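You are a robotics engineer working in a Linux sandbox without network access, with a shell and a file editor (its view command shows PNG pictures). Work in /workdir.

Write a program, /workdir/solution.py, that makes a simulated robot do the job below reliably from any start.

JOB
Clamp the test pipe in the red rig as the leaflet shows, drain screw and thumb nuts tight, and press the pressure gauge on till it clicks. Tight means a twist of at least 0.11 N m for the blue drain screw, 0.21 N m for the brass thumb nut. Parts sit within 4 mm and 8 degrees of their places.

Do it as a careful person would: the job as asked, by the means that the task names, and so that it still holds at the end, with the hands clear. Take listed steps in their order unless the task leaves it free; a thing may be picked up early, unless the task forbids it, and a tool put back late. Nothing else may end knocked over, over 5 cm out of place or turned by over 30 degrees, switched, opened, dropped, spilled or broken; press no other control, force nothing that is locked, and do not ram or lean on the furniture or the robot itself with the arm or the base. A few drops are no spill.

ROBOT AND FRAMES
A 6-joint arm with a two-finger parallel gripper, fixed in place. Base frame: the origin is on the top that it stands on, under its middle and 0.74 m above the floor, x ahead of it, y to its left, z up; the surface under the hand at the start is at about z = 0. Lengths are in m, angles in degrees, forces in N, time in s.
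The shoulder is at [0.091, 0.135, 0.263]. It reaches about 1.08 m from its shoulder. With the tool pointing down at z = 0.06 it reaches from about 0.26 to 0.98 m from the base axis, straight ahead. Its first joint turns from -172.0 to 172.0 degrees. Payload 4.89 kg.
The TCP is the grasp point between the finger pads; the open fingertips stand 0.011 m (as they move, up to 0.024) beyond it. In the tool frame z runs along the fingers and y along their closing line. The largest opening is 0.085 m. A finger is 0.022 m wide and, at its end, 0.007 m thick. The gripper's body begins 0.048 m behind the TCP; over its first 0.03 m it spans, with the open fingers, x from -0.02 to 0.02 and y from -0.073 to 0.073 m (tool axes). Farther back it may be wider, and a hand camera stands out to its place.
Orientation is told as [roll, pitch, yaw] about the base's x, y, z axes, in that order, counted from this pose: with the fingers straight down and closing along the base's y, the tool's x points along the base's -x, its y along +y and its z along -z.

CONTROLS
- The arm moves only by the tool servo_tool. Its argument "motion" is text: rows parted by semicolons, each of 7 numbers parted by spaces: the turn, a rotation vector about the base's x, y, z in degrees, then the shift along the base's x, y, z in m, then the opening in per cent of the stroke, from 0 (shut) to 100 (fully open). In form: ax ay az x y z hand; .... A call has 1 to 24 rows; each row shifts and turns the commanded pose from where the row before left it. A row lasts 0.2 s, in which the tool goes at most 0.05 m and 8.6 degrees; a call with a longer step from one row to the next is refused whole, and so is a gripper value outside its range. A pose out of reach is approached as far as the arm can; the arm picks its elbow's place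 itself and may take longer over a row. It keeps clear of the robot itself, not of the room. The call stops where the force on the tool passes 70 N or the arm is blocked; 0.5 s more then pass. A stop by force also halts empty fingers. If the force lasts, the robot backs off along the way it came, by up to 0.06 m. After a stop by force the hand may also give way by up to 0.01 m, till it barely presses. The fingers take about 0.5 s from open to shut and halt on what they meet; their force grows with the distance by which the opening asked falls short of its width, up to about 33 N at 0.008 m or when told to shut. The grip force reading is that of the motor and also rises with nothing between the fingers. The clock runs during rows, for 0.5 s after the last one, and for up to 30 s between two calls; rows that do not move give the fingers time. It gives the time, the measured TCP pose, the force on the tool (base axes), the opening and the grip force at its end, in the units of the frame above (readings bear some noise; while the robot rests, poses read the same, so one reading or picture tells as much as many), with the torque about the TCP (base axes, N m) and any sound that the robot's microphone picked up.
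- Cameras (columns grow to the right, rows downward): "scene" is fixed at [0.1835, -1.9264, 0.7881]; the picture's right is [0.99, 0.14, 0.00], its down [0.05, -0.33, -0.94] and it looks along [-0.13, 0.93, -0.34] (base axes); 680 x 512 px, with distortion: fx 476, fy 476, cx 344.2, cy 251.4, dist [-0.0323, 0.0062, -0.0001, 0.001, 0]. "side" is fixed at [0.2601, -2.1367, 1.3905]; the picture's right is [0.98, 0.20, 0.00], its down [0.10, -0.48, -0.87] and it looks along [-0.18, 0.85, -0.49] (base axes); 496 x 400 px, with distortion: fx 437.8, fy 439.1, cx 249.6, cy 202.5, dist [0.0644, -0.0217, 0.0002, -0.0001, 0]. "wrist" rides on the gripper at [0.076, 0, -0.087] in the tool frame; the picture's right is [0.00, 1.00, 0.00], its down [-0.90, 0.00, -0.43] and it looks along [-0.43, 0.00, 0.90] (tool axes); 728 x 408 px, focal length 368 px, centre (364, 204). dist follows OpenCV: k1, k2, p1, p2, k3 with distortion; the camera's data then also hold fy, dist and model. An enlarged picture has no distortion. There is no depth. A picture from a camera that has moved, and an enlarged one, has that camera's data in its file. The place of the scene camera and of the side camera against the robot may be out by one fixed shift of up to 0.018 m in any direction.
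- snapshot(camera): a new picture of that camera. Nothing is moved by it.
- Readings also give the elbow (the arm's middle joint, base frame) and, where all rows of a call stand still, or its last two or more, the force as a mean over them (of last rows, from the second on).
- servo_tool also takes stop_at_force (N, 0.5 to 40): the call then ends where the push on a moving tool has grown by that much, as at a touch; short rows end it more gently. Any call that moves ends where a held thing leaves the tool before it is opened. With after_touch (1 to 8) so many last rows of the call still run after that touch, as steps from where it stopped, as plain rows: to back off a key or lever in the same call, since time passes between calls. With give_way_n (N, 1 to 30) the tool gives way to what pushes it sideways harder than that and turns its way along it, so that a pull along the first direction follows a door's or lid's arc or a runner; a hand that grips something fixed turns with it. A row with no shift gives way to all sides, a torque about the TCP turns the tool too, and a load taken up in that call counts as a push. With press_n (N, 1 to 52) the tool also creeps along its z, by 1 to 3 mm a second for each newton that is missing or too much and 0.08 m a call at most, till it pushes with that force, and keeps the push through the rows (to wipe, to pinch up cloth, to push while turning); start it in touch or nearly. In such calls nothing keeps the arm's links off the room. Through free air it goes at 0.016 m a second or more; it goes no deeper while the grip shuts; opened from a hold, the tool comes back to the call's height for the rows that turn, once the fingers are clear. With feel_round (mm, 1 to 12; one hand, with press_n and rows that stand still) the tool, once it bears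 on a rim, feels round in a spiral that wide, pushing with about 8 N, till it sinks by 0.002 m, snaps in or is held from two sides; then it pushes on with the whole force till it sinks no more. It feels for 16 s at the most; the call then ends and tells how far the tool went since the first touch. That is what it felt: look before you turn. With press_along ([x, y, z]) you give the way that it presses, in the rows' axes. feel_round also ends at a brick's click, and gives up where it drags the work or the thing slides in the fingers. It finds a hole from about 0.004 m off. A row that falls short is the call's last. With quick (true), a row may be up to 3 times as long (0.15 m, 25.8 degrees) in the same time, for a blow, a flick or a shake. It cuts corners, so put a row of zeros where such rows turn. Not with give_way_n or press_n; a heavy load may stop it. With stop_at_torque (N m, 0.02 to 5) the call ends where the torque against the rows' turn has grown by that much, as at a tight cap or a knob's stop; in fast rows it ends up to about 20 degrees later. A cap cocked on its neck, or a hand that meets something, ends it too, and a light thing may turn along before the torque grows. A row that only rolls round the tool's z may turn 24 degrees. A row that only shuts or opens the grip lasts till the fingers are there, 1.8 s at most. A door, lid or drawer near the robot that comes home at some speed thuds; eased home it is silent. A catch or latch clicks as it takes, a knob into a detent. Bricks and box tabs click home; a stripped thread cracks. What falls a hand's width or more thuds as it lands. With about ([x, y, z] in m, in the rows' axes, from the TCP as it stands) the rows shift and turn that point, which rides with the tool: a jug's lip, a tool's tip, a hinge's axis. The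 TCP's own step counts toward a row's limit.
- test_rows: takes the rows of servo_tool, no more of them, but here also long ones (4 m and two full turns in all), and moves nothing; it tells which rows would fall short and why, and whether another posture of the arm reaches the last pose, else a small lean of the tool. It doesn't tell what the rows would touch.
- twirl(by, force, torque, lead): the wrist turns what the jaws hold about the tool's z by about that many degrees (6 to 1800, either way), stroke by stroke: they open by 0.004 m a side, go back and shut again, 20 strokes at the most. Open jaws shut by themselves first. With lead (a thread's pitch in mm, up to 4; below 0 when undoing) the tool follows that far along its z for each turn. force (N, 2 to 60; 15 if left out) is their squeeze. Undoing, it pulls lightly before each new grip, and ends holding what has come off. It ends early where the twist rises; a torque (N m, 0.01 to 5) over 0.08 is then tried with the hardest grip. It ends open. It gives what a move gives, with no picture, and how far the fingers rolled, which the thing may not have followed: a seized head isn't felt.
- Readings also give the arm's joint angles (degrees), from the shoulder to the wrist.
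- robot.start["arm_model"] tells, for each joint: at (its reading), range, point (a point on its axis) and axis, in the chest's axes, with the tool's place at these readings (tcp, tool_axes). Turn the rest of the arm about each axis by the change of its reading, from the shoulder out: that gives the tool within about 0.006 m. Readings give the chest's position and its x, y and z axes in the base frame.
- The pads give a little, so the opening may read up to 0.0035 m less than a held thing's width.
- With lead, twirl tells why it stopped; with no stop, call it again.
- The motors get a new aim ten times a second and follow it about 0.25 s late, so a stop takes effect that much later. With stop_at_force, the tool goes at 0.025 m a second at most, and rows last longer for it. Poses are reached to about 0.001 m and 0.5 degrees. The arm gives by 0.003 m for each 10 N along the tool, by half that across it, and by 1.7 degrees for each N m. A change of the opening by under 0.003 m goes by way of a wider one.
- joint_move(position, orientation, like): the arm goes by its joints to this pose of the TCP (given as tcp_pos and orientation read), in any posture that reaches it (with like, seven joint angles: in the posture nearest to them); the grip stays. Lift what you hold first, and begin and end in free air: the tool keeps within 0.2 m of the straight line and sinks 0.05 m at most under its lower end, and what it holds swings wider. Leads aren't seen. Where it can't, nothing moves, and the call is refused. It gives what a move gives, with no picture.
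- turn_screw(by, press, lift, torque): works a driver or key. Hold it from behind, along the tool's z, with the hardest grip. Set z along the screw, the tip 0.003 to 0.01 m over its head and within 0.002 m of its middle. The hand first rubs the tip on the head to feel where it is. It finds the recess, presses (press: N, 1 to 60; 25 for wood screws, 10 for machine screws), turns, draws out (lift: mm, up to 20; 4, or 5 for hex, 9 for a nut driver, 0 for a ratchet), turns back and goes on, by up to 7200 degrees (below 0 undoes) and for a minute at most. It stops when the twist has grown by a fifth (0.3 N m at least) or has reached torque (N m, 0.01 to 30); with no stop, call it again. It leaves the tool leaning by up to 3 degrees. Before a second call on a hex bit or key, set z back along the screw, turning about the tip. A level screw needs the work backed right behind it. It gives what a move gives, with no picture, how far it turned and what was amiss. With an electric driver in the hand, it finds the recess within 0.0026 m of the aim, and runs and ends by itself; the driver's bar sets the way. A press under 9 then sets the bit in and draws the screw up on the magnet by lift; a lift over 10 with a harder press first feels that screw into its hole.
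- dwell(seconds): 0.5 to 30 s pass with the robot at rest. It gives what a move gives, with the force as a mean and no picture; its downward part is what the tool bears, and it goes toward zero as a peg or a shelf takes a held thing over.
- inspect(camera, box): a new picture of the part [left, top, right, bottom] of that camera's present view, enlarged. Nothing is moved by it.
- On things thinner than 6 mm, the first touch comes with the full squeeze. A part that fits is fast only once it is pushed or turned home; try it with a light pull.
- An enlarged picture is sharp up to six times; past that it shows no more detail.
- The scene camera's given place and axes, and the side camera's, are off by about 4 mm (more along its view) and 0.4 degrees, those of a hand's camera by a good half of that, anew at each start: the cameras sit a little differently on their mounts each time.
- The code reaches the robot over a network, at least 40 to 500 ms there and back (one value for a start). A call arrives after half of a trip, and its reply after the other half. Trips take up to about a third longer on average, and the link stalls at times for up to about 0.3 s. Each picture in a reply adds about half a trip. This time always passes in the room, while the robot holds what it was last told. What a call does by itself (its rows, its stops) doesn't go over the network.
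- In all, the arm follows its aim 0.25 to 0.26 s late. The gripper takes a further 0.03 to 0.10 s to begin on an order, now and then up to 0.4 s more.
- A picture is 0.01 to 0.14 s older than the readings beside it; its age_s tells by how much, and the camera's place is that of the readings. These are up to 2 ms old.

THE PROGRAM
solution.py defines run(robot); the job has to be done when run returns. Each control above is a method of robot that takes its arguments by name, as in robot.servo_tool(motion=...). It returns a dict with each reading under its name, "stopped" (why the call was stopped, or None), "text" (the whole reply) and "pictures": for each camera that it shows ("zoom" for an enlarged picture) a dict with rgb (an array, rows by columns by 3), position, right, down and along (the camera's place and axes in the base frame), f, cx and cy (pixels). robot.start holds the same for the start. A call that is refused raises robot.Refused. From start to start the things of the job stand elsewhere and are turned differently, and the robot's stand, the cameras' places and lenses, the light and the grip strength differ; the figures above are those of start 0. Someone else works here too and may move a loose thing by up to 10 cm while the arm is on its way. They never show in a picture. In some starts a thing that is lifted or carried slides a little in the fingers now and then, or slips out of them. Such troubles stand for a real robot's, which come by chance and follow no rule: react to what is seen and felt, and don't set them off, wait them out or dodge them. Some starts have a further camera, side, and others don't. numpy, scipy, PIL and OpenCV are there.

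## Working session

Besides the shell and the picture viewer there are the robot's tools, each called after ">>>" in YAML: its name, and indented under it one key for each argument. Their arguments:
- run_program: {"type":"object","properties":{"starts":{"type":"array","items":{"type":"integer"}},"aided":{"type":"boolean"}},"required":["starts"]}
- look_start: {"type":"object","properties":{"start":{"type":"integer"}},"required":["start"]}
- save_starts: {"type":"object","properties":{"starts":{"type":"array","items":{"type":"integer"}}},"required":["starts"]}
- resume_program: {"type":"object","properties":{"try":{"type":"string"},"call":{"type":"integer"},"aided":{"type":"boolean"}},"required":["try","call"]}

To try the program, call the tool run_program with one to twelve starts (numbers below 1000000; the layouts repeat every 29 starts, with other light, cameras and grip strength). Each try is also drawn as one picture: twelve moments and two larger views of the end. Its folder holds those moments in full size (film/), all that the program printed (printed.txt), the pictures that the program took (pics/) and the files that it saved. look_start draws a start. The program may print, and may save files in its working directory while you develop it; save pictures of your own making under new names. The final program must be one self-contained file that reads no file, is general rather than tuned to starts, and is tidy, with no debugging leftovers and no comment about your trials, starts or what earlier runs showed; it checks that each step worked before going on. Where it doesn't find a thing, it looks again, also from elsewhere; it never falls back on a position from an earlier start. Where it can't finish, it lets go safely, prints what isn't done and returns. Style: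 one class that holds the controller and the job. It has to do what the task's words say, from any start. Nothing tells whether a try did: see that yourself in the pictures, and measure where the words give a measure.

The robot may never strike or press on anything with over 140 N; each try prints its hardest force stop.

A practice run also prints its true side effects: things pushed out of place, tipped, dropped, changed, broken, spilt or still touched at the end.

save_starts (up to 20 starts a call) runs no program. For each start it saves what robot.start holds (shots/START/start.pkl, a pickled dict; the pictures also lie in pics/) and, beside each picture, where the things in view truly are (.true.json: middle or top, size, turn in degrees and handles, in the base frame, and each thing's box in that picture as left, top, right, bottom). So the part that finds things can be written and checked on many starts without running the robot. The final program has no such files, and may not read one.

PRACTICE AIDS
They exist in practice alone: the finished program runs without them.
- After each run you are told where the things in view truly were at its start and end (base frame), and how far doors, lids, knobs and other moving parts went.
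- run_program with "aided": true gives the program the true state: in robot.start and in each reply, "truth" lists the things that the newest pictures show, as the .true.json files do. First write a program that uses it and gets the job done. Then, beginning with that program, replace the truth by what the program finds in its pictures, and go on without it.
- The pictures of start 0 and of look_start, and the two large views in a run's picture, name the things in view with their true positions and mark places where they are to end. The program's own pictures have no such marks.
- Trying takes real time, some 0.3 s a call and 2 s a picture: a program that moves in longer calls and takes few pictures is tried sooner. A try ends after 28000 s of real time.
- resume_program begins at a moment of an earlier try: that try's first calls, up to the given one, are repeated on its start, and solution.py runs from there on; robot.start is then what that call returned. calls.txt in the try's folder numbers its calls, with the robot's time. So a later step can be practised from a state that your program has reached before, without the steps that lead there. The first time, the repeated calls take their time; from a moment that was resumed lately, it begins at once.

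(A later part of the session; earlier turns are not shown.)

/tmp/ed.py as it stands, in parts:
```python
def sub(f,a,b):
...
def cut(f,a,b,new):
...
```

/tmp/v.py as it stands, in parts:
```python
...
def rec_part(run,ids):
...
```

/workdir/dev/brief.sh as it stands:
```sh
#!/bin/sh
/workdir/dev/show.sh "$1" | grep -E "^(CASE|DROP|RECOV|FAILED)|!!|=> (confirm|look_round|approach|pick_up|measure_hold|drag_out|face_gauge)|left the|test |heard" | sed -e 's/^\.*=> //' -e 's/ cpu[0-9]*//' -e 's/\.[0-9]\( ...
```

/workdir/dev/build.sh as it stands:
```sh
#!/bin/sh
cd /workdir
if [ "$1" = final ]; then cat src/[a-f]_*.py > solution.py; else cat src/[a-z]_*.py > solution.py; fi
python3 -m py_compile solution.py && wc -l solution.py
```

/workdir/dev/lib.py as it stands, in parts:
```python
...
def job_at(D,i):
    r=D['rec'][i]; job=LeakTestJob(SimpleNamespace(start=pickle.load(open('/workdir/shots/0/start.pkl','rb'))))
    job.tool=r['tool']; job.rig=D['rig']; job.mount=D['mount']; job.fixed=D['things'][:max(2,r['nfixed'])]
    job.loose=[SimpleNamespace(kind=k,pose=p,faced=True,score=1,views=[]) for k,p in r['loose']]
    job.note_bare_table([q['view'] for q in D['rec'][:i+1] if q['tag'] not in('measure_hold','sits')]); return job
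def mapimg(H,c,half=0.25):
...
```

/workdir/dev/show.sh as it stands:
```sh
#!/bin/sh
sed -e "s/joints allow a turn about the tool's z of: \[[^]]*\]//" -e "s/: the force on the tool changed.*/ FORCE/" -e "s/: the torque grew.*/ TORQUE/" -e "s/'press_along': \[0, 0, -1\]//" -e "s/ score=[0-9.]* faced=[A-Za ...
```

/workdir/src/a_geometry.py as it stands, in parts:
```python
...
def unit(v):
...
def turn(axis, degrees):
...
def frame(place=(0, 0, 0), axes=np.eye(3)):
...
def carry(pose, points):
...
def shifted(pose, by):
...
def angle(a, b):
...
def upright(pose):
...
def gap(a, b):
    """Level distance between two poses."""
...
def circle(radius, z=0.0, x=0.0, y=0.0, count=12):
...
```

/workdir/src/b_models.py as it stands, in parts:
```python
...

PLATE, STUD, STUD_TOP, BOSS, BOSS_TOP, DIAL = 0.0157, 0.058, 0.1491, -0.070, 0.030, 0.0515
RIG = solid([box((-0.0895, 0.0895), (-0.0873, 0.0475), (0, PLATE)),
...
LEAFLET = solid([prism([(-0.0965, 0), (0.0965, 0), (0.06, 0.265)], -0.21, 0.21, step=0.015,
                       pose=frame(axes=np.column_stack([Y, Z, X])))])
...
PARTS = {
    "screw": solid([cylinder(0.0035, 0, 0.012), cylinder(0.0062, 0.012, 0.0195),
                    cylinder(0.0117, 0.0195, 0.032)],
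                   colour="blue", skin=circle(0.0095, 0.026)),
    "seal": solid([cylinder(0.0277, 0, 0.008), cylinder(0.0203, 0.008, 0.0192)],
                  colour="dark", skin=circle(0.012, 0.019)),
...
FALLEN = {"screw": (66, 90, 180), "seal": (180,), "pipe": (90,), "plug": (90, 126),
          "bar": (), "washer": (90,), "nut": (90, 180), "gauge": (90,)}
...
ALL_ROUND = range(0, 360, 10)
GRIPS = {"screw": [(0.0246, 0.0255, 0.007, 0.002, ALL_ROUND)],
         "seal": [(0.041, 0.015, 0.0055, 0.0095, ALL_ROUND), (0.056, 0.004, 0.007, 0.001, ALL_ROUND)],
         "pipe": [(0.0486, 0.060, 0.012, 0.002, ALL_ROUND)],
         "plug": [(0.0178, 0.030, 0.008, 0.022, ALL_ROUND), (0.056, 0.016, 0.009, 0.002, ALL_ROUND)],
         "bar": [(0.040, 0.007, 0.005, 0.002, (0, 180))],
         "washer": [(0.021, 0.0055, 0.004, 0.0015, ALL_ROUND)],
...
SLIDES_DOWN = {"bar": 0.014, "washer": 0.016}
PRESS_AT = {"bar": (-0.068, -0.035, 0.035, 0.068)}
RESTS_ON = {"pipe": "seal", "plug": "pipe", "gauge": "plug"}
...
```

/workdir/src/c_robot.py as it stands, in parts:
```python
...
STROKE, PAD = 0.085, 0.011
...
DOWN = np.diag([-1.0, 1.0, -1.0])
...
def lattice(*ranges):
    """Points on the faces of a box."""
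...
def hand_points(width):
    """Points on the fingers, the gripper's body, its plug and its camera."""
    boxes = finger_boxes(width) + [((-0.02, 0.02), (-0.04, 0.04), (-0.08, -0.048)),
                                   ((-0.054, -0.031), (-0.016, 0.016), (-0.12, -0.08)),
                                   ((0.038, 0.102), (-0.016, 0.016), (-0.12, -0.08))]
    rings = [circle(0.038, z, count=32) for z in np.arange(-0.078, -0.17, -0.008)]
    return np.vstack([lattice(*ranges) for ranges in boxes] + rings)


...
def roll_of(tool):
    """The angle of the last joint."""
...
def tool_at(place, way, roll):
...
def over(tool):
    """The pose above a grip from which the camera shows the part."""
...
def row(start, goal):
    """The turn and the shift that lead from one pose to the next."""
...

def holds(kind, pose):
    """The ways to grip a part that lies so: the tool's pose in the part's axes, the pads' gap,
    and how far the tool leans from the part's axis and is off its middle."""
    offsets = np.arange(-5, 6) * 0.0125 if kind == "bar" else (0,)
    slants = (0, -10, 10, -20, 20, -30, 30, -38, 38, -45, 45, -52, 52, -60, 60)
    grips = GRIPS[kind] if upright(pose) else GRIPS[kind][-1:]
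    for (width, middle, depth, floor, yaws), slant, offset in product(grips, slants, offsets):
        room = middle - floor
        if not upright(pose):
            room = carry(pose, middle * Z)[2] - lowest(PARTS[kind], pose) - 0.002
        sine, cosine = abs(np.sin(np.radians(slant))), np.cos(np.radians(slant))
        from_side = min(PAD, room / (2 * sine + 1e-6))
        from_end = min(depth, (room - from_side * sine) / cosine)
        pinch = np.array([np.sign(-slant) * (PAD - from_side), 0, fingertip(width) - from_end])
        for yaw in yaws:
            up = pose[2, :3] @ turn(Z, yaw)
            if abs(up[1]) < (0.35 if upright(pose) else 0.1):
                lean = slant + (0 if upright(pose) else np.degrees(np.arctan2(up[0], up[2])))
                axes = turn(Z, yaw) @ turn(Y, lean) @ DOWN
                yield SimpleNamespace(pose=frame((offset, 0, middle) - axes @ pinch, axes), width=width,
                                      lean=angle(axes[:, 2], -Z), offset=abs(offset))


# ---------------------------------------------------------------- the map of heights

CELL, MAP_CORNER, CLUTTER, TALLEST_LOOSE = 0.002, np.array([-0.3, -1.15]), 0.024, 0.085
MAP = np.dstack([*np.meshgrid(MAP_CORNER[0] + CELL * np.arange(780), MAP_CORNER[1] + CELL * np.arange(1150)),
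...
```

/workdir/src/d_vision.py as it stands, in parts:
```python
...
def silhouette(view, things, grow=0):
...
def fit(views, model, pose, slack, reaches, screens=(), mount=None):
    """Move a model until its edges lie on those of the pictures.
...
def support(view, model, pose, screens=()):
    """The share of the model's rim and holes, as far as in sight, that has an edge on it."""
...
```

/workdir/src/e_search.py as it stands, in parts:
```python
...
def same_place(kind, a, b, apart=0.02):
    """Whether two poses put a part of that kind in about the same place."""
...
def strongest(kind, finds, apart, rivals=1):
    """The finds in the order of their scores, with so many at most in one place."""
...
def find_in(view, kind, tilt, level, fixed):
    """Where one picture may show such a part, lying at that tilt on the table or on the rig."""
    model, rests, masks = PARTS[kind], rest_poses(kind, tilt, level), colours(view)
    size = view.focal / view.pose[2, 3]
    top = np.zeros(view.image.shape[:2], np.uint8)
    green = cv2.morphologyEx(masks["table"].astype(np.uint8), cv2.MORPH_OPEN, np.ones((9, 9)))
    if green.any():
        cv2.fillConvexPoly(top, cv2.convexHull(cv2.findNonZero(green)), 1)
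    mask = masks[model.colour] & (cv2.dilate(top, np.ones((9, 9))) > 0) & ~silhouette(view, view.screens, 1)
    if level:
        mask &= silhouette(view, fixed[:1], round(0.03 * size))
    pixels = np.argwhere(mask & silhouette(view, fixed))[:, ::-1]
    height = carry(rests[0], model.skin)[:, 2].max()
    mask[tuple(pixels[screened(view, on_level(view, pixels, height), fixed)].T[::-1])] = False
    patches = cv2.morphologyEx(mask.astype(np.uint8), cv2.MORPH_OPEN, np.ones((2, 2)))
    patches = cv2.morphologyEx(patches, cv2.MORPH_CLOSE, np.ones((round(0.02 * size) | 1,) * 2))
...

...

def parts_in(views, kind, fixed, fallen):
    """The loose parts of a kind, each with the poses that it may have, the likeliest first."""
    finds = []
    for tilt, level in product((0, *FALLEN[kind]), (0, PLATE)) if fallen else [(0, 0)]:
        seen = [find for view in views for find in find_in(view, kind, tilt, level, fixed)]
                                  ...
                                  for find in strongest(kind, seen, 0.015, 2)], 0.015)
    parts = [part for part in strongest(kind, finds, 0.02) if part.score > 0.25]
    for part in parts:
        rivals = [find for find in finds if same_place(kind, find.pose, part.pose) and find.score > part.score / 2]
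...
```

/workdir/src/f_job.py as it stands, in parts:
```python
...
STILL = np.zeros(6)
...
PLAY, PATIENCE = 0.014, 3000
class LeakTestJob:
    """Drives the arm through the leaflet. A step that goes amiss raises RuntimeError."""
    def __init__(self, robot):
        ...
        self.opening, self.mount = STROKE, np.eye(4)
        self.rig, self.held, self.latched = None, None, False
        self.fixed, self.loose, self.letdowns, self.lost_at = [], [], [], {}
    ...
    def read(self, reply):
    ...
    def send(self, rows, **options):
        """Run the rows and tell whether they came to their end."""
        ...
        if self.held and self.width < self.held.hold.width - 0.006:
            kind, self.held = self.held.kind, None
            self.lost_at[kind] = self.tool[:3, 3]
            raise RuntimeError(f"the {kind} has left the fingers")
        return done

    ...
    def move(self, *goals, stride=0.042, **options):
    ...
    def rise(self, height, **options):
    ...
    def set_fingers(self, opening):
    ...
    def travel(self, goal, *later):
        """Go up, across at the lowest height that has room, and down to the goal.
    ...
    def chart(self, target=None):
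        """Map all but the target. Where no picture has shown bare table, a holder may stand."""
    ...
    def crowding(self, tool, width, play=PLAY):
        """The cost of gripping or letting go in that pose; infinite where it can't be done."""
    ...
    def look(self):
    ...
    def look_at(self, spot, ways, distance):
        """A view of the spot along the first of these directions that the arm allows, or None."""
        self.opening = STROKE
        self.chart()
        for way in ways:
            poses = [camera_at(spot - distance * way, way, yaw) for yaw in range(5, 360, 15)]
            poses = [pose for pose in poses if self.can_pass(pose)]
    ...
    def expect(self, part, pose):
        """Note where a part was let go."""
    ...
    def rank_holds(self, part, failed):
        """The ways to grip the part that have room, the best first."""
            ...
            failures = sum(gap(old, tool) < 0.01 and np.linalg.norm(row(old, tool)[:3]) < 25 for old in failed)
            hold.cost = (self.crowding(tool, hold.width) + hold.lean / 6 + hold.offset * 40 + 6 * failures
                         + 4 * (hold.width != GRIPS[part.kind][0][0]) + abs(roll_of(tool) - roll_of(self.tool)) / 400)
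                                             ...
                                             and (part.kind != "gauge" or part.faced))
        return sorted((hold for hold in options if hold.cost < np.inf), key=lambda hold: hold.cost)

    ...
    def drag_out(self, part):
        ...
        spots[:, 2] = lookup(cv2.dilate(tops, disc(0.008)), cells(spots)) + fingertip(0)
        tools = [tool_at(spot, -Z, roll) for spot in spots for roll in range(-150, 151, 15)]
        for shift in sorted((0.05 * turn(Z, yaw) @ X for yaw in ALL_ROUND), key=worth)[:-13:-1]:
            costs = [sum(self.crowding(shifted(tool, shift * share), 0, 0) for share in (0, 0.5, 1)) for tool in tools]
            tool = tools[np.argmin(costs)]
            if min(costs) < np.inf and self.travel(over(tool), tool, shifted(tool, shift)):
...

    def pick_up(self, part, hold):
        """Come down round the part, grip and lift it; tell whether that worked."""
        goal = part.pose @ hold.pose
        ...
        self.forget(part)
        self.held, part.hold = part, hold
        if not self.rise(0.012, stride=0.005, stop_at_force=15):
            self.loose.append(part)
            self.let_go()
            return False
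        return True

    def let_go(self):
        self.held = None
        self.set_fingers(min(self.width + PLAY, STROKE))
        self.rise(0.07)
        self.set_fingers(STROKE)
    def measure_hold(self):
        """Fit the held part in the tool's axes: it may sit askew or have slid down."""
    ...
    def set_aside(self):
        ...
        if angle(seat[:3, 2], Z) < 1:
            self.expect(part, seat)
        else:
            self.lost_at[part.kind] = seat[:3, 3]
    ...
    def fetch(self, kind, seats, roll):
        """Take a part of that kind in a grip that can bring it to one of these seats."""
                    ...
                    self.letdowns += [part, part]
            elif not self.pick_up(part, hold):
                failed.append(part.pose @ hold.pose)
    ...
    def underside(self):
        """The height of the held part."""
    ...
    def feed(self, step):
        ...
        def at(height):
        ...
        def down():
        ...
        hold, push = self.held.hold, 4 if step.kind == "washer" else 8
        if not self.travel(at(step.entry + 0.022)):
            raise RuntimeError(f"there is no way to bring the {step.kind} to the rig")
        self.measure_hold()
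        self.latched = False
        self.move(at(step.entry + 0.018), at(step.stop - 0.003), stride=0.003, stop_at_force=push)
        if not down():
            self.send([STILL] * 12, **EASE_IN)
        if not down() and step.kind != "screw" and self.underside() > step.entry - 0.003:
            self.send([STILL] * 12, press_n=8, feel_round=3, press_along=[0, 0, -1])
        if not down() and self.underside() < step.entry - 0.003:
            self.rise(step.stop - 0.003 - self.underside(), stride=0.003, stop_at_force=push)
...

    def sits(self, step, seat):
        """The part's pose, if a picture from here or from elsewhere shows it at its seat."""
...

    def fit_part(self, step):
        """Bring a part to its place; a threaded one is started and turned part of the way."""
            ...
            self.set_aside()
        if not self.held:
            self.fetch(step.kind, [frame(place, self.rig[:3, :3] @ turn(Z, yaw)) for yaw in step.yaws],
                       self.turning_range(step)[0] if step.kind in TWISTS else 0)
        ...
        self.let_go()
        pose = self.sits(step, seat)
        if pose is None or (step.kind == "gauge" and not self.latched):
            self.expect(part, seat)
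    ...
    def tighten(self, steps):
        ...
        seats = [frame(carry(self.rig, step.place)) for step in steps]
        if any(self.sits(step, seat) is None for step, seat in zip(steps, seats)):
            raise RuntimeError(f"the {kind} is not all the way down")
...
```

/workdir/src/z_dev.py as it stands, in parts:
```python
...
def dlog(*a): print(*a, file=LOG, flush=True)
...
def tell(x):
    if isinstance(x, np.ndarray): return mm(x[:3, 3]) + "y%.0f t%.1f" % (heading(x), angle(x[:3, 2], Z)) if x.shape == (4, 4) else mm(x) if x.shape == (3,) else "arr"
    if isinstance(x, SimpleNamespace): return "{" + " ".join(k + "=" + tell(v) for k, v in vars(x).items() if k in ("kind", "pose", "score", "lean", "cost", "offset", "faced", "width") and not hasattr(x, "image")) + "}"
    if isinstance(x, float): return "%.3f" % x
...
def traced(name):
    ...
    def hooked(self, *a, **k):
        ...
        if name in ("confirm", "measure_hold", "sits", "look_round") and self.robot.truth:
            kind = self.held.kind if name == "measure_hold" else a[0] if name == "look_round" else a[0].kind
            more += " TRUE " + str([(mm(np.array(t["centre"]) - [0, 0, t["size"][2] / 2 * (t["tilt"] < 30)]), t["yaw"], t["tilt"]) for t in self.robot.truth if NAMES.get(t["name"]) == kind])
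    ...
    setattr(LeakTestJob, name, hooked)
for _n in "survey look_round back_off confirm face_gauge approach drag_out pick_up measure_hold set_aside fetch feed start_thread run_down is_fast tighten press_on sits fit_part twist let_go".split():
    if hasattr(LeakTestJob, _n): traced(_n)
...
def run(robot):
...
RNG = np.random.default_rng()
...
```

View /workdir/view/a.png

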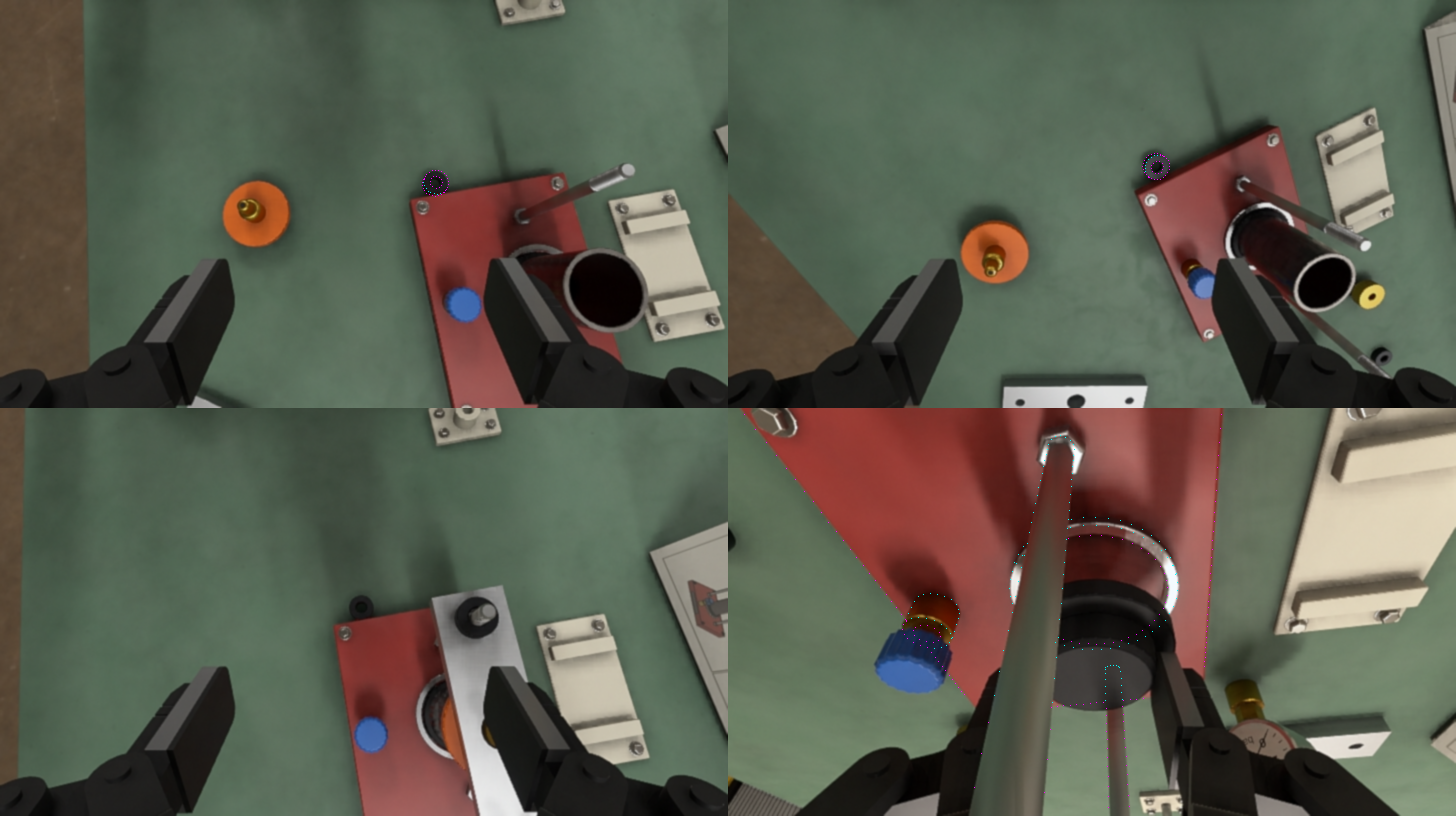

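```bash
cd /workdir && export OMP_NUM_THREADS=1 && cat > /tmp/a.py <<'E'
exec(open('/tmp/v.py').read())
E=rec_part('028_start20',[13])
tool=frame((0.4422,0.2872,0.0633),Rotation.from_euler('xyz',[0,-19.9,35],degrees=True).as_matrix()@DOWN)
for x in (-STUD,STUD): print([carry(np.linalg.inv(tool)@E['rig'],(x,0,z))*1e3 for z in (0.15,0.12,0.09)])
import re,glob
T=[];F=[]
for f in glob.glob('/workdir/runs/02[468]_start*/log.txt'):
    for l in open(f):
        if '=> look_round' in l and 'kind=' in l:
            tr=[np.array(list(map(float,m.split()))) for m in re.findall(r"\('\(([^)]*)\)'",l.split('TRUE')[-1])]
            for k,p,t,s in re.findall(r"kind=(\w+) pose=\(([^)]*)\)y\S+ t([\d.]+) score=([\d.]+)",l.split('TRUE')[0]):
                p=np.array(list(map(float,p.split())))
                ok=any(np.linalg.norm(p[:2]-q[:2])<(45 if k in('pipe','gauge','plug') else 22) for q in tr)
                (T if ok else F).append((k,round(float(t)),float(s),f[14:25]))
from collections import Counter
print('true',sorted(set((k,t,round(s,2)) for k,t,s,_ in T)))
print('false',sorted(Counter((k,round(s*20)/20,f) for k,t,s,f in F).items()))
E
python3 /tmp/a.py
```

```text
[array([ 20.9948,  -9.5176, -99.8134]), array([ 31.2068,  -9.5174, -71.6049]), array([ 41.4188,  -9.5171, -43.3965])]
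[array([-86.4256,  10.5963, -60.9254]), array([-76.2137,  10.5966, -32.717 ]), array([-66.0017,  10.5968,  -4.5085])]
true [('bar', 0, 0.36), ('bar', 0, 0.76), ('bar', 1, 0.74), ('bar', 1, 0.82), ('bar', 6, 0.68), ('bar', 16, 0.64), ('gauge', 0, 0.63), ('gauge', 1, 0.35), ('nut', 0, 0.26), ('nut', 0, 0.27), ('nut', 0, 0.6), ('nut', 0, 0.63), ('nut', 0, 0.69), ('nut', 0, 0.7), ('nut', 0, 0.73), ('nut', 0, 0.75), ('nut', 0, 0.76), ('nut', 180, 0.34), ('nut', 180, 0.39), ('nut', 180, 0.62), ('pipe', 0, 0.58), ('pipe', 0, 0.63), ('pipe', 0, 0.69), ('pipe', 90, 0.52), ('plug', 0, 0.46), ('screw', 2, 0.41), ('screw', 4, 0.28), ('screw', 63, 0.28), ('screw', 63, 0.41), ('screw', 64, 0.25), ('screw', 64, 0.28), ('screw', 66, 0.28), ('screw', 66, 0.29), ('screw', 66, 0.3), ('screw', 66, 0.31), ('screw', 66, 0.32), ('screw', 66, 0.33), ('screw', 66, 0.35), ('screw', 66, 0.42), ('screw', 90, 0.41), ('screw', 90, 0.58), ('screw', 180, 0.57), ('washer', 0, 0.61), ('washer', 0, 0.62), ('washer', 0, 0.63), ('washer', 0, 0.64), ('washer', 0, 0.67), ('washer', 0, 0.73), ('washer', 3, 0.41)]
false [(('gauge', 0.3, '024_start25'), 1), (('washer', 0.25, '024_start25'), 26), (('washer', 0.25, '028_start27'), 16), (('washer', 0.25, '028_start33'), 2), (('washer', 0.3, '024_start21'), 3), (('washer', 0.3, '024_start25'), 44), (('washer', 0.3, '026_start18'), 1), (('washer', 0.3, '028_start27'), 4), (('washer', 0.3, '028_start33'), 1), (('washer', 0.35, '024_start21'), 6), (('washer', 0.35, '024_start25'), 22), (('washer', 0.35, '028_start27'), 2), (('washer', 0.4, '024_start25'), 6), (('washer', 0.45, '024_start25'), 1)]
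```

```bash
cd /workdir && dev/show.sh runs/028_start27/log.txt | sed -n '/fit_part {screw}/,/fit_part {seal}/p' | sed -n '14,130p' | grep -v "approach\|^..confirm\|look \|^..pick_up" | cut -c1-175 | head -64
```

```text
 #31 t77 servo17 {stop_at_force: 5} (552.3 -260.5 42.3) o [0.0 -0.3 -52.1] j 10.3 F [0.5 -0.3 0.0] T [-0.04 0.04 0.01] w38.4 g0
 #32 t78 servo1 (552.3 -260.5 42.3) o [0.1 -0.3 -52.1] j 10.2 F [0.31 -0.34 0.24] T [0.05 0.01 -0.01] w25.2 g28
 #33 t79 servo3 {stop_at_force: 15} (552.2 -260.3 53.8) u11.5 o [0.1 -0.3 -52.1] j 10.2 F [0.2 0.8 -0.4] T [0.01 0.0 -0.01] w25.2 g28
..=> pick_up True cpu22
.feed {screw}
 #35 t85 servo24 (535.2 -381.1 214.7) u172.4 o [0.0 0.1 64.1] j -115.5 F [-1.1 0.5 -0.1] T [-0.01 -0.06 0.01] w25.0 g28
 #36 t88 servo12 (522.5 -424.3 94.7) u52.4 o [-0.1 0.0 104.9] j -159.8 F [0.3 -0.7 1.0] T [-0.02 -0.03 -0.02] w0.0 g22
..!! feed RuntimeError(the screw has left the fingers)
.!! fit_part RuntimeError(the screw has left the fingers)
fit_part {screw}
.fetch screw [36] -165
..look_round screw (522.5 -424.3 94.7)
 #38 t95 servo24 (562.2 -468.7 207.4) o [15.9 25.9 -18.6] j -31.3 F [-0.8 0.2 -0.5] T [-0.01 0.02 0.0] w85.0 g0
 #39 t97 servo7 (572.6 -479.6 207.7) o [-3.2 37.3 -57.0] j 2.6 F [-0.26 0.03 0.39] T [0.01 -0.01 -0.01] w85.0 g0
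 #42 t100 servo9 (484.0 -399.0 215.7) o [4.4 6.0 -54.5] j -3.8 F [-0.54 0.14 -0.27] T [0.0 0.0 0.0] w85.0 g0
..=> look_round None {screw (523.0 -425.5 23.7)y0 t2.4}[2] TRUE [((523.0 -424.0 26.5) 140.0 0)] cpu25
 #45 t105 servo8 (523.7 -424.2 136.1) o [-2.1 -1.1 -50.0] j -4.0 F [0.3 0.7 -0.8] T [0.0 -0.02 0.01] w85.0 g0
..=> confirm True {screw (523.7 -426.2 23.7)y0 t2.4} TRUE [((523.0 -424.0 26.5) 140.0 0)] cpu26
 #48 t108 servo1 (524.7 -424.6 136.2) o [-2.1 -1.1 -49.4] j -4.5 F [-0.6 0.4 0.8] T [0.01 0.0 -0.01] w39.2 g0
 #49 t112 servo14 {stop_at_force: 5} (524.6 -424.5 66.4) o [-2.1 -1.1 -49.4] j -4.5 F [0.0 0.0 0.1] T [-0.02 0.02 -0.03] w39.2 g0
 #50 t113 servo1 (524.4 -424.7 66.7) o [-2.1 -1.1 -49.4] j -4.5 F [-0.88 -0.63 0.85] T [0.0 -0.01 0.0] w24.8 g28
 #51 t114 servo3 {stop_at_force: 15} (524.4 -424.7 66.7) u23.7 o [-2.1 -1.1 -49.4] j -4.5 F [0.9 -2.5 -2.0] T [0.0 -0.03 0.04] w24.8 g28 stopped in row 3 FORCE
...let_go
 #52 t115 servo1 (524.4 -424.7 66.7) o [-2.1 -1.1 -49.4] j -4.6 F [0.28 -0.26 -0.54] T [-0.03 0.01 -0.01] w38.3 g0
 #53 t116 servo2 (524.6 -424.0 136.5) o [-2.0 -1.2 -49.4] j -4.5 F [0.3 0.0 -0.3] T [0.0 -0.04 -0.02] w38.3 g0
 #54 t118 servo1 (524.6 -423.8 136.7) o [-2.1 -1.1 -49.4] j -4.5 F [-0.1 -0.09 -0.02] T [0.02 0.01 0.0] w85.2 g0
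..=> pick_up False cpu27
 #56 t123 servo16 (524.9 -423.9 136.7) o [-1.5 1.6 30.4] j -84.4 F [0.2 0.1 0.0] T [0.02 0.0 0.0] w85.2 g0
..=> confirm True {screw (524.6 -425.8 23.7)y0 t2.4} TRUE [((523.0 -424.0 26.5) 140.0 0)] cpu28
 #59 t126 servo1 (524.8 -423.8 136.7) o [-1.5 1.6 29.9] j -83.9 F [-0.2 -0.3 -0.8] T [0.02 0.0 0.02] w38.9 g0
 #60 t129 servo15 {stop_at_force: 5} (525.0 -424.0 66.8) o [-1.5 1.6 29.9] j -83.9 F [0.4 0.0 -0.3] T [-0.02 0.01 0.01] w38.9 g0
 #61 t130 servo1 (524.7 -422.9 66.9) o [-1.2 1.6 29.9] j -83.9 F [-1.54 1.73 0.78] T [0.13 0.05 -0.01] w24.9 g28
 #62 t132 servo3 {stop_at_force: 15} (524.6 -422.9 67.0) u23.8 o [-1.3 1.6 29.9] j -83.9 F [-1.2 0.6 -0.2] T [0.07 0.07 -0.05] w24.9 g28 stopped in row 3 FORCE
...let_go
 #63 t133 servo1 (525.1 -424.0 66.9) o [-1.3 1.6 29.9] j -83.9 F [-0.27 0.51 0.07] T [-0.02 0.01 0.01] w39.4 g0
 #64 t134 servo2 (524.8 -422.8 138.1) o [-1.4 1.6 29.9] j -83.9 F [-0.3 -0.4 0.3] T [-0.02 0.01 0.01] w39.4 g0
 #65 t135 servo1 (524.7 -423.0 137.4) o [-1.3 1.6 29.9] j -83.9 F [0.18 0.02 -0.04] T [0.0 0.01 0.02] w85.0 g0
..=> pick_up False cpu29
 #67 t139 servo9 (525.6 -425.2 136.1) o [-0.5 2.6 60.0] j -113.8 F [-0.1 -0.4 0.0] T [0.01 -0.03 0.03] w85.0 g0
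..=> confirm True {screw (521.7 -426.6 26.3)y1 t6.2} TRUE [((523.0 -424.0 26.5) 140.0 0)] cpu30
 #70 t142 servo1 (526.1 -425.3 136.5) o [1.9 5.8 61.0] j -113.2 F [-1.4 -0.8 -0.7] T [-0.01 0.03 0.03] w38.4 g0
 #71 t146 servo14 {stop_at_force: 5} (526.1 -425.1 69.1) o [2.0 5.8 61.0] j -113.2 F [-0.6 -0.9 0.9] T [-0.01 -0.02 0.01] w38.4 g0
 #72 t147 servo1 (523.9 -424.7 69.5) o [2.3 5.9 61.0] j -113.2 F [-5.17 1.49 1.32] T [0.0 -0.15 -0.02] w24.9 g28
 #73 t148 servo3 {stop_at_force: 15} (525.9 -425.1 80.6) u37.4 o [2.2 5.8 61.0] j -113.1 F [0.6 -0.9 0.0] T [0.01 0.01 -0.03] w24.9 g27
..=> pick_up True cpu32
.feed {screw}
 #75 t152 servo15 (523.4 -427.1 155.1) u111.8 o [0.4 0.4 102.2] j -156.9 F [0.4 -0.3 -0.5] T [-0.02 -0.01 0.0] w0.3 g21 heard: thud stopped in row 12: the held thing left the 
..!! feed RuntimeError(the screw has left the fingers)
.!! fit_part RuntimeError(the screw has left the fingers)
fit_part {screw}
.fetch screw [36] -165
..look_round screw (523.4 -427.1 155.1)
 #77 t158 servo24 (567.1 -475.7 207.9) o [9.6 31.5 -33.4] j -17.3 F [-0.3 0.0 0.1] T [0.0 -0.01 -0.02] w85.2 g0
 #78 t160 servo5 (573.5 -482.0 207.8) o [-3.4 37.4 -56.9] j 2.6 F [0.14 0.03 0.15] T [0.01 0.01 0.01] w85.2 g0
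 #81 t163 servo9 (485.0 -399.5 216.3) o [4.3 6.3 -54.7] j -3.5 F [-0.36 0.13 0.04] T [0.0 -0.01 -0.01] w85.2 g0
..=> look_round None {screw (523.7 -424.9 20.4)y-1 t3.7}[4] TRUE [((523.0 -424.0 26.5) 154.0 0)] cpu34
 #84 t168 servo8 (521.7 -422.8 133.0) o [1.1 -3.5 -50.6] j -4.7 F [0.0 0.0 0.0] T [0.0 0.02 0.03] w85.2 g0
..=> confirm True {screw (524.8 -426.9 25.2)y-1 t5.6} TRUE [((523.0 -424.0 26.5) 154.0 0)] cpu35
 #87 t171 servo1 (523.0 -423.4 132.9) o [-0.9 -5.8 -51.8] j -2.7 F [1.1 0.3 0.3] T [0.02 0.02 0.02] w38.6 g0
 #88 t175 servo14 {stop_at_force: 5} (522.5 -422.9 66.6) o [-0.9 -5.8 -51.8] j -2.7 F [-0.1 0.0 0.0] T [-0.01 -0.03 0.01] w38.6 g0
 #89 t176 servo1 (522.6 -422.8 68.0) o [-0.9 -5.8 -51.8] j -2.7 F [0.6 0.5 0.6] T [0.02 -0.01 0.02] w38.6 g0
 #90 t177 servo1 (522.7 -422.7 68.0) o [-0.9 -5.8 -51.8] j -2.7 F [0.21 0.25 0.42] T [0.03 -0.01 -0.03] w24.9 g28
 #91 t178 servo3 {stop_at_force: 15} (522.9 -423.3 80.1) u37.3 o [-0.9 -5.8 -51.8] j -2.7 F [-0.6 0.0 0.4] T [0.0 0.01 0.01] w24.9 g28
..=> pick_up True cpu36
```

```bash
cd /workdir && export OMP_NUM_THREADS=1 && cp -r src src_028 && python3 - <<'E'
exec(open('/tmp/ed.py').read())
Z='/workdir/src/z_dev.py'; C='/workdir/src/c_robot.py'; S='/workdir/src/e_search.py'
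M='/workdir/src/b_models.py' if 'PRESS_AT =' in open('/workdir/src/b_models.py').read() else '/workdir/src/a_geometry.py'
if 'def parts_in' not in open(S).read(): S='/workdir/src/d_vision.py'
sub(C,'''    return np.vstack([lattice(*ranges) for ranges in boxes] + rings)''','''    return np.vstack([lattice(*ranges) for ranges in boxes] + rings + [circle(0.029, -0.08, count=24)])''')
cut(C,'''def holds(kind, pose):''','''        room = middle - floor''','''def holds(kind, pose):
    """The ways to grip a part that lies so: the tool's pose in the part's axes, the pads' gap,
    how awkward that grip is, and whether the part can be fitted in it."""
    offsets = np.arange(-5, 6) * 0.0125 if kind == "bar" else (0,)
    stances = [(0, 0)] + [(sign * slant, 0) for slant in (10, 20, 30, 38, 45, 52, 60) for sign in (-1, 1)]
    stances += [(0, aside) for aside in (-0.006, 0.006) if kind != "bar"]
    grips = GRIPS[kind] if upright(pose) else GRIPS[kind][-1:]
    for grip, (slant, aside), offset in product(grips, stances, offsets):
        width, middle, depth, floor, yaws = grip
''')
sub(C,'''(PAD - from_side), 0, fingertip''','''(PAD - from_side) + aside, 0, fingertip''')
cut(C,'''                yield SimpleNamespace(pose=frame((offset''','''

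# ---------------------------------------------------------------- the map''','''                lean, first = angle(axes[:, 2], -Z), grip is GRIPS[kind][0]
                yield SimpleNamespace(pose=frame((offset, 0, middle) - axes @ pinch, axes), width=width,
                                      cost=lean / 6 + 40 * abs(offset) + 200 * abs(aside) + 4 * (not first),
                                      may_fit=upright(pose) and first and lean < 25 and abs(offset) < 0.03)
''')
cut(J,'''            hold.cost = (self.crowding(tool, hold.width) + hold.lean''','''        return sorted((hold for''','''            hold.cost += self.crowding(tool, hold.width) + 6 * failures + abs(roll_of(tool) - roll_of(self.tool)) / 400
            hold.seat, hold.may_fit = None, hold.may_fit and (part.kind != "gauge" or part.faced)
''')
# search levels and threshold
sub(S,'''def parts_in(views, kind, fixed, fallen):''','''def parts_in(views, kind, fixed, fallen):''')
sub(S,'''    finds = []
    for tilt, level in product((0, *FALLEN[kind]), (0, PLATE)) if fallen else [(0, 0)]:''','''    finds, levels = [], [0, PLATE] + [BAR_TOP for model, _ in fixed if model is PARTS["bar"]]
    for tilt, level in product((0, *FALLEN[kind]), levels) if fallen else [(0, 0)]:''')
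sub(S,'''    parts = [part for part in strongest(kind, finds, 0.02) if part.score > 0.25]
''','''    parts = [part for part in strongest(kind, finds, 0.02) if part.score > (0.37 if kind == "washer" else 0.25)
             and not any(model is PARTS[kind] and same_place(kind, pose, part.pose) for model, pose in fixed)]
''')
sub(S,'''mask &= silhouette(view, fixed[:1], round(0.03 * size))''','''mask &= silhouette(view, [thing for thing in fixed if thing[0] is not LEAFLET], round(0.03 * size))''')
sub(M,'''PLATE, STUD, STUD_TOP, BOSS, BOSS_TOP, DIAL = 0.0157, 0.058, 0.1491, -0.070, 0.030, 0.0515''','''PLATE, STUD, STUD_TOP, BOSS, BOSS_TOP = 0.0157, 0.058, 0.1491, -0.070, 0.030
BAR_TOP, DIAL = 0.124, 0.0515''')
# drag with a lead
sub(J,'''        tools = [tool_at(spot, -Z, roll) for spot in spots for roll in range(-150, 151, 15)]
        for shift in sorted((0.05 * turn(Z, yaw) @ X for yaw in ALL_ROUND), key=worth)[:-13:-1]:
''','''        for shift in sorted((0.05 * turn(Z, yaw) @ X for yaw in ALL_ROUND), key=worth)[:-13:-1]:
            tools = [tool_at(spot + 0.08 * shift, -Z, roll) for spot in spots for roll in range(-150, 151, 15)]
''')
# grip and lift apart
sub(J,'''    def pick_up(self, part, hold):
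        """Come down round the part, grip and lift it; tell whether that worked."""''','''    def grip(self, part, hold):
        """Come down round the part and grip it; tell whether that worked."""''')
sub(J,'''        self.held, part.hold = part, hold
        if not self.rise(0.012, stride=0.005, stop_at_force=15):
            self.loose.append(part)
            self.let_go()
            return False
        return True
''','''        self.held, part.hold = part, hold
        return True

    def lift(self, height=0.012):
        """Raise the gripped part gently; if something holds it back, it is left there."""
        if self.rise(height, stride=0.005, stop_at_force=15):
            return True
        self.loose.append(self.held)
        self.let_go()
        return False
''')
sub(J,'elif not self.pick_up(part, hold):','elif not (self.grip(part, hold) and self.lift()):')
sub(J,'''            kind, self.held = self.held.kind, None
            self.lost_at[kind] = self.tool[:3, 3]
            raise RuntimeError(f"the {kind} has left the fingers")
''','''            self.astray, self.held = self.held, None
            self.lost_at[self.astray.kind] = (self.tool @ np.linalg.inv(self.astray.hold.pose))[:3, 3]
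            raise RuntimeError(f"the {self.astray.kind} has left the fingers")
''')
sub(J,'self.rig, self.held, self.latched = None, None, False','self.rig, self.held, self.astray, self.latched = None, None, None, False')
cut(J,'''        if not self.travel(at(step.entry + 0.022)):''','''        self.move(at(step.entry + 0.018), at''','''        self.latched = False
        if gap(self.tool, at(0)) < 0.004 and down():
            return True
        if not self.travel(at(step.entry + 0.022)):
            raise RuntimeError(f"there is no way to bring the {step.kind} to the rig")
        self.measure_hold()
''')
cut(J,'''    def sits(self, step, seat):''','''    def fit_part(self''','''    def sight(self, kind, poses, play=1.0):
        """The part's pose, if a picture from here or from elsewhere shows it near one of these."""
        model, slack = PARTS[kind], play * np.array([0.001, 0.001, 0.001, 1, 1, 3])
        for side in (None, 0, 120, 240):
            ways = [unit(turn(Z, (side or 0) + swing) @ self.rig[:3, 1] - 2 * Z) for swing in (0, -30, 30)]
            view = self.look() if side is None else self.look_at(poses[0][:3, 3], ways, 0.24)
            fits = [fit([view], model, pose, slack, (0.003, 0.002, 0.001), self.fixed) for pose in poses if view]
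            scores = [support(view, model, fitted, self.fixed) * (np.linalg.norm(row(pose, fitted)[3:]) < 0.0035 * play)
                      for pose, fitted in zip(poses, fits)]
            if max(scores, default=0) > 0.45:
                return fits[np.argmax(scores)]
        return None

    def regain(self, step):
        """A part that went astray over its seat may be in or on it: if so, grip it there."""
        part, seat = self.astray, self.astray and self.astray.hold.seat
        if seat is None or gap(seat, frame(self.lost_at[part.kind])) > 0.03:
            return False
        self.set_fingers(min(part.hold.width + PLAY, STROKE))
        self.rise(max(0.0, step.entry + 0.05 - (self.tool @ np.linalg.inv(part.hold.pose))[2, 3]))
        self.set_fingers(STROKE)
        heights = np.arange(step.stop, step.entry + 0.002, 0.005)
        pose = self.sight(step.kind, [shifted(seat, Z * (z - seat[2, 3])) for z in heights], 2.5)
        if pose is None:
            return False
        part.pose, goal = pose, pose @ part.hold.pose
        if not (self.travel(over(goal), goal) and self.grip(part, part.hold)):
            return False
        return self.underside() < step.stop + 0.0025 or self.lift(step.entry + 0.012 - self.underside())

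''')
sub(J,'''        if not self.held:
            self.fetch(step.kind, [frame''','''        if not self.held and not self.regain(step):
            self.fetch(step.kind, [frame''')
sub(J,'''            self.chart()
        part, seat = self.held, self.held.hold.seat
''','''        self.chart()
        part, seat, self.astray = self.held, self.held.hold.seat, None
''')
sub(J,'''        pose = self.sits(step, seat)
''','''        pose = self.sight(step.kind, [seat])
''')
sub(J,'''            self.expect(part, seat)
            raise RuntimeError(f"the {step.kind} doesn't sit right")''','''            self.astray, self.lost_at[step.kind] = part, seat[:3, 3]
            raise RuntimeError(f"the {step.kind} doesn't sit right")''')
sub(J,'''        if any(self.sits(step, seat) is None for step, seat in zip(steps, seats)):''','''        if any(self.sight(kind, [seat]) is None for seat in seats):''')
sub(Z,'drag_out pick_up measure_hold','drag_out grip lift regain measure_hold')
sub(Z,'press_on sits fit_part','press_on sight fit_part')
s=open(Z).read().replace('"sits"','"sight"').replace('a[0] if name == "look_round" else','a[0] if name in ("look_round", "sight") else').replace('"lean", "cost", "offset",','"cost",'); open(Z,'w').write(s)
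E
sed -i "s/'measure_hold','sits'/'measure_hold','sits','sight'/" dev/lib.py; sed -i 's/approach|pick_up|/approach|grip|lift|regain|/' dev/brief.sh; dev/build.sh; grep -n "expect(" src/f_job.py; dev/show.sh runs/028_start16/log.txt | sed -n '/feed {gauge}/,$p' | cut -c1-150
```

```text
1681 solution.py
265:    def expect(self, part, pose):
479:            self.expect(part, seat)
.feed {gauge}
 #403 t749 servo24 (704.9 -123.4 228.9) u165.4 o [0.1 -0.5 -152.8] j 130.4 F [1.0 -0.4 -0.6] T [-0.01 0.05 -0.03] w24.1 g43
 #404 t750 servo6 (668.0 -108.7 229.4) u165.9 o [-0.2 0.1 179.9] j 157.4 F [-0.19 -0.05 -1.27] T [0.01 0.0 0.0] w24.1 g45
..measure_hold
 #405 look 45 measure_hold
..=> measure_hold None in tool (0.4 -0.0 63.0) tilt -0.6 was (1.3 -0.0 63.5) base (668.5 -108.5 166.4)y-0 t0.7 TRUE [((668.0 -108.0 165.5) 0.0 0)] cpu
 #406 t754 servo15 {stop_at_force: 8} (670.3 -110.2 193.5) u130.5 o [-0.1 -0.3 179.9] j 157.4 F [2.7 -1.6 -2.0] T [0.06 -0.02 0.01] w24.1 g44 heard: s
.=> feed True cpu64
.press_on {gauge}
.let_go
 #407 t756 servo1 (670.3 -110.2 193.5) o [-0.2 -0.3 179.9] j 157.4 F [-0.01 -0.2 0.1] T [0.0 0.0 0.01] w38.1 g0
 #408 t757 servo2 (670.0 -109.2 265.1) o [-0.3 -0.7 179.9] j 157.4 F [-0.8 0.6 0.0] T [-0.01 0.06 -0.02] w38.1 g0
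 #409 t758 servo1 (670.0 -109.2 265.1) o [-0.3 -0.8 179.9] j 157.4 F [0.36 -0.18 -0.08] T [-0.03 0.03 -0.03] w85.3 g0
.sits {gauge} (669.7 -109.5 129.0)y-0 t0.0
 #410 look 46 sits
.=> sits (669.3 -109.7 129.2)y-1 t0.4 TRUE [((670.0 -110.0 130.5) 0.0 0)] cpu64
 #411 t759 servo1 (670.0 -109.2 265.1) o [-0.3 -0.8 179.9] j 157.4 F [-0.19 -0.03 0.09] T [0.03 0.03 -0.01] w85.3 g0
 #412 t760 servo2 (669.9 -108.1 331.7) o [-0.4 -0.9 179.9] j 157.5 F [-0.2 -0.1 -0.4] T [-0.04 0.01 0.01] w85.3 g0
```

```bash
cd /workdir && export OMP_NUM_THREADS=1 && cat > /tmp/a.py <<'E'
exec(open('/tmp/v.py').read())
D=rec_part('028_start27',range(0,46))
job=job_at(D,39); job.width=0.085
part=[p for p in job.loose if p.kind=='washer'][0]; print(part.pose[:3,3])
t=time.time(); o=job.rank_holds(part,[]); print(len(o),[(round(h.cost,2),h.may_fit,h.pose[:3,3]) for h in o[:4]],time.time()-t)
for ids in ([38,39],[44,45]):
    V=[D['rec'][i]['view'] for i in ids]
    for fixed in (D['things'],D['things'][:-1]):
        t=time.time(); print([k for k,_ in D['fixed']][len(fixed)-1],[(p.pose[:3,3],round(angle(p.pose[:3,2],Z)),round(p.score,2)) for p in parts_in(V,'washer',fixed,True)],time.time()-t)
E
python3 /tmp/a.py
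cat >> src/z_dev.py <<'E'
def seat_test(self):
    plain = LeakTestJob.measure_hold; done = set()
    def hooked(self):
        plain(self); import sys
        hold = self.held.hold
        if hold.seat is not None and (self.held.kind, len(self.fixed)) not in done and RNG.random() < 0.8:
            done.add((self.held.kind, len(self.fixed))); dlog("DROP", self.held.kind)
            goal = hold.seat @ hold.pose
            self.move(frame(np.r_[goal[:2, 3] + RNG.normal(0, 0.001, 2), self.tool[2, 3] - RNG.uniform(0, 0.016)], goal[:3, :3]))
            self.send([np.r_[STILL, hold.width + 0.012], np.r_[STILL, hold.width + 0.012], np.r_[0, 0, 0, 0, 0, 0.03, hold.width + 0.012]])
            self.send([STILL] * 4)
    LeakTestJob.measure_hold = hooked
    self.run()
MODE = "seat"
E
dev/build.sh
```

```text
1695 solution.pyTraceback (most recent call last):
  File "/tmp/a.py", line 4, in <module>
    part=[p for p in job.loose if p.kind=='washer'][0]; print(part.pose[:3,3])
         ~~~~~~~~~~~~~~~~~~~~~~~~~~~~~~~~~~~~~~~~~~^^^
IndexError: list index out of range
```

```bash
cd /workdir && ls && wc -l src/* && cat /tmp/a.py && cat dev/build.sh
```

```text
__pycache__
data
dev
pics
runs
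shots
solution.py
src
src_020
src_028
start0
view
  144 src/a_geometry.py
   77 src/b_models.py
  194 src/c_robot.py
  202 src/d_vision.py
  191 src/e_search.py
  772 src/f_job.py
  115 src/z_dev.py
 1695 total
exec(open('/tmp/v.py').read())
D=rec_part('028_start27',range(0,46))
job=job_at(D,39); job.width=0.085
part=[p for p in job.loose if p.kind=='washer'][0]; print(part.pose[:3,3])
t=time.time(); o=job.rank_holds(part,[]); print(len(o),[(round(h.cost,2),h.may_fit,h.pose[:3,3]) for h in o[:4]],time.time()-t)
for ids in ([38,39],[44,45]):
    V=[D['rec'][i]['view'] for i in ids]
    for fixed in (D['things'],D['things'][:-1]):
        t=time.time(); print([k for k,_ in D['fixed']][len(fixed)-1],[(p.pose[:3,3],round(angle(p.pose[:3,2],Z)),round(p.score,2)) for p in parts_in(V,'washer',fixed,True)],time.time()-t)
#!/bin/sh
cd /workdir
if [ "$1" = final ]; then cat src/[a-f]_*.py > solution.py; else cat src/[a-z]_*.py > solution.py; fi
python3 -m py_compile solution.py && wc -l solution.py
```

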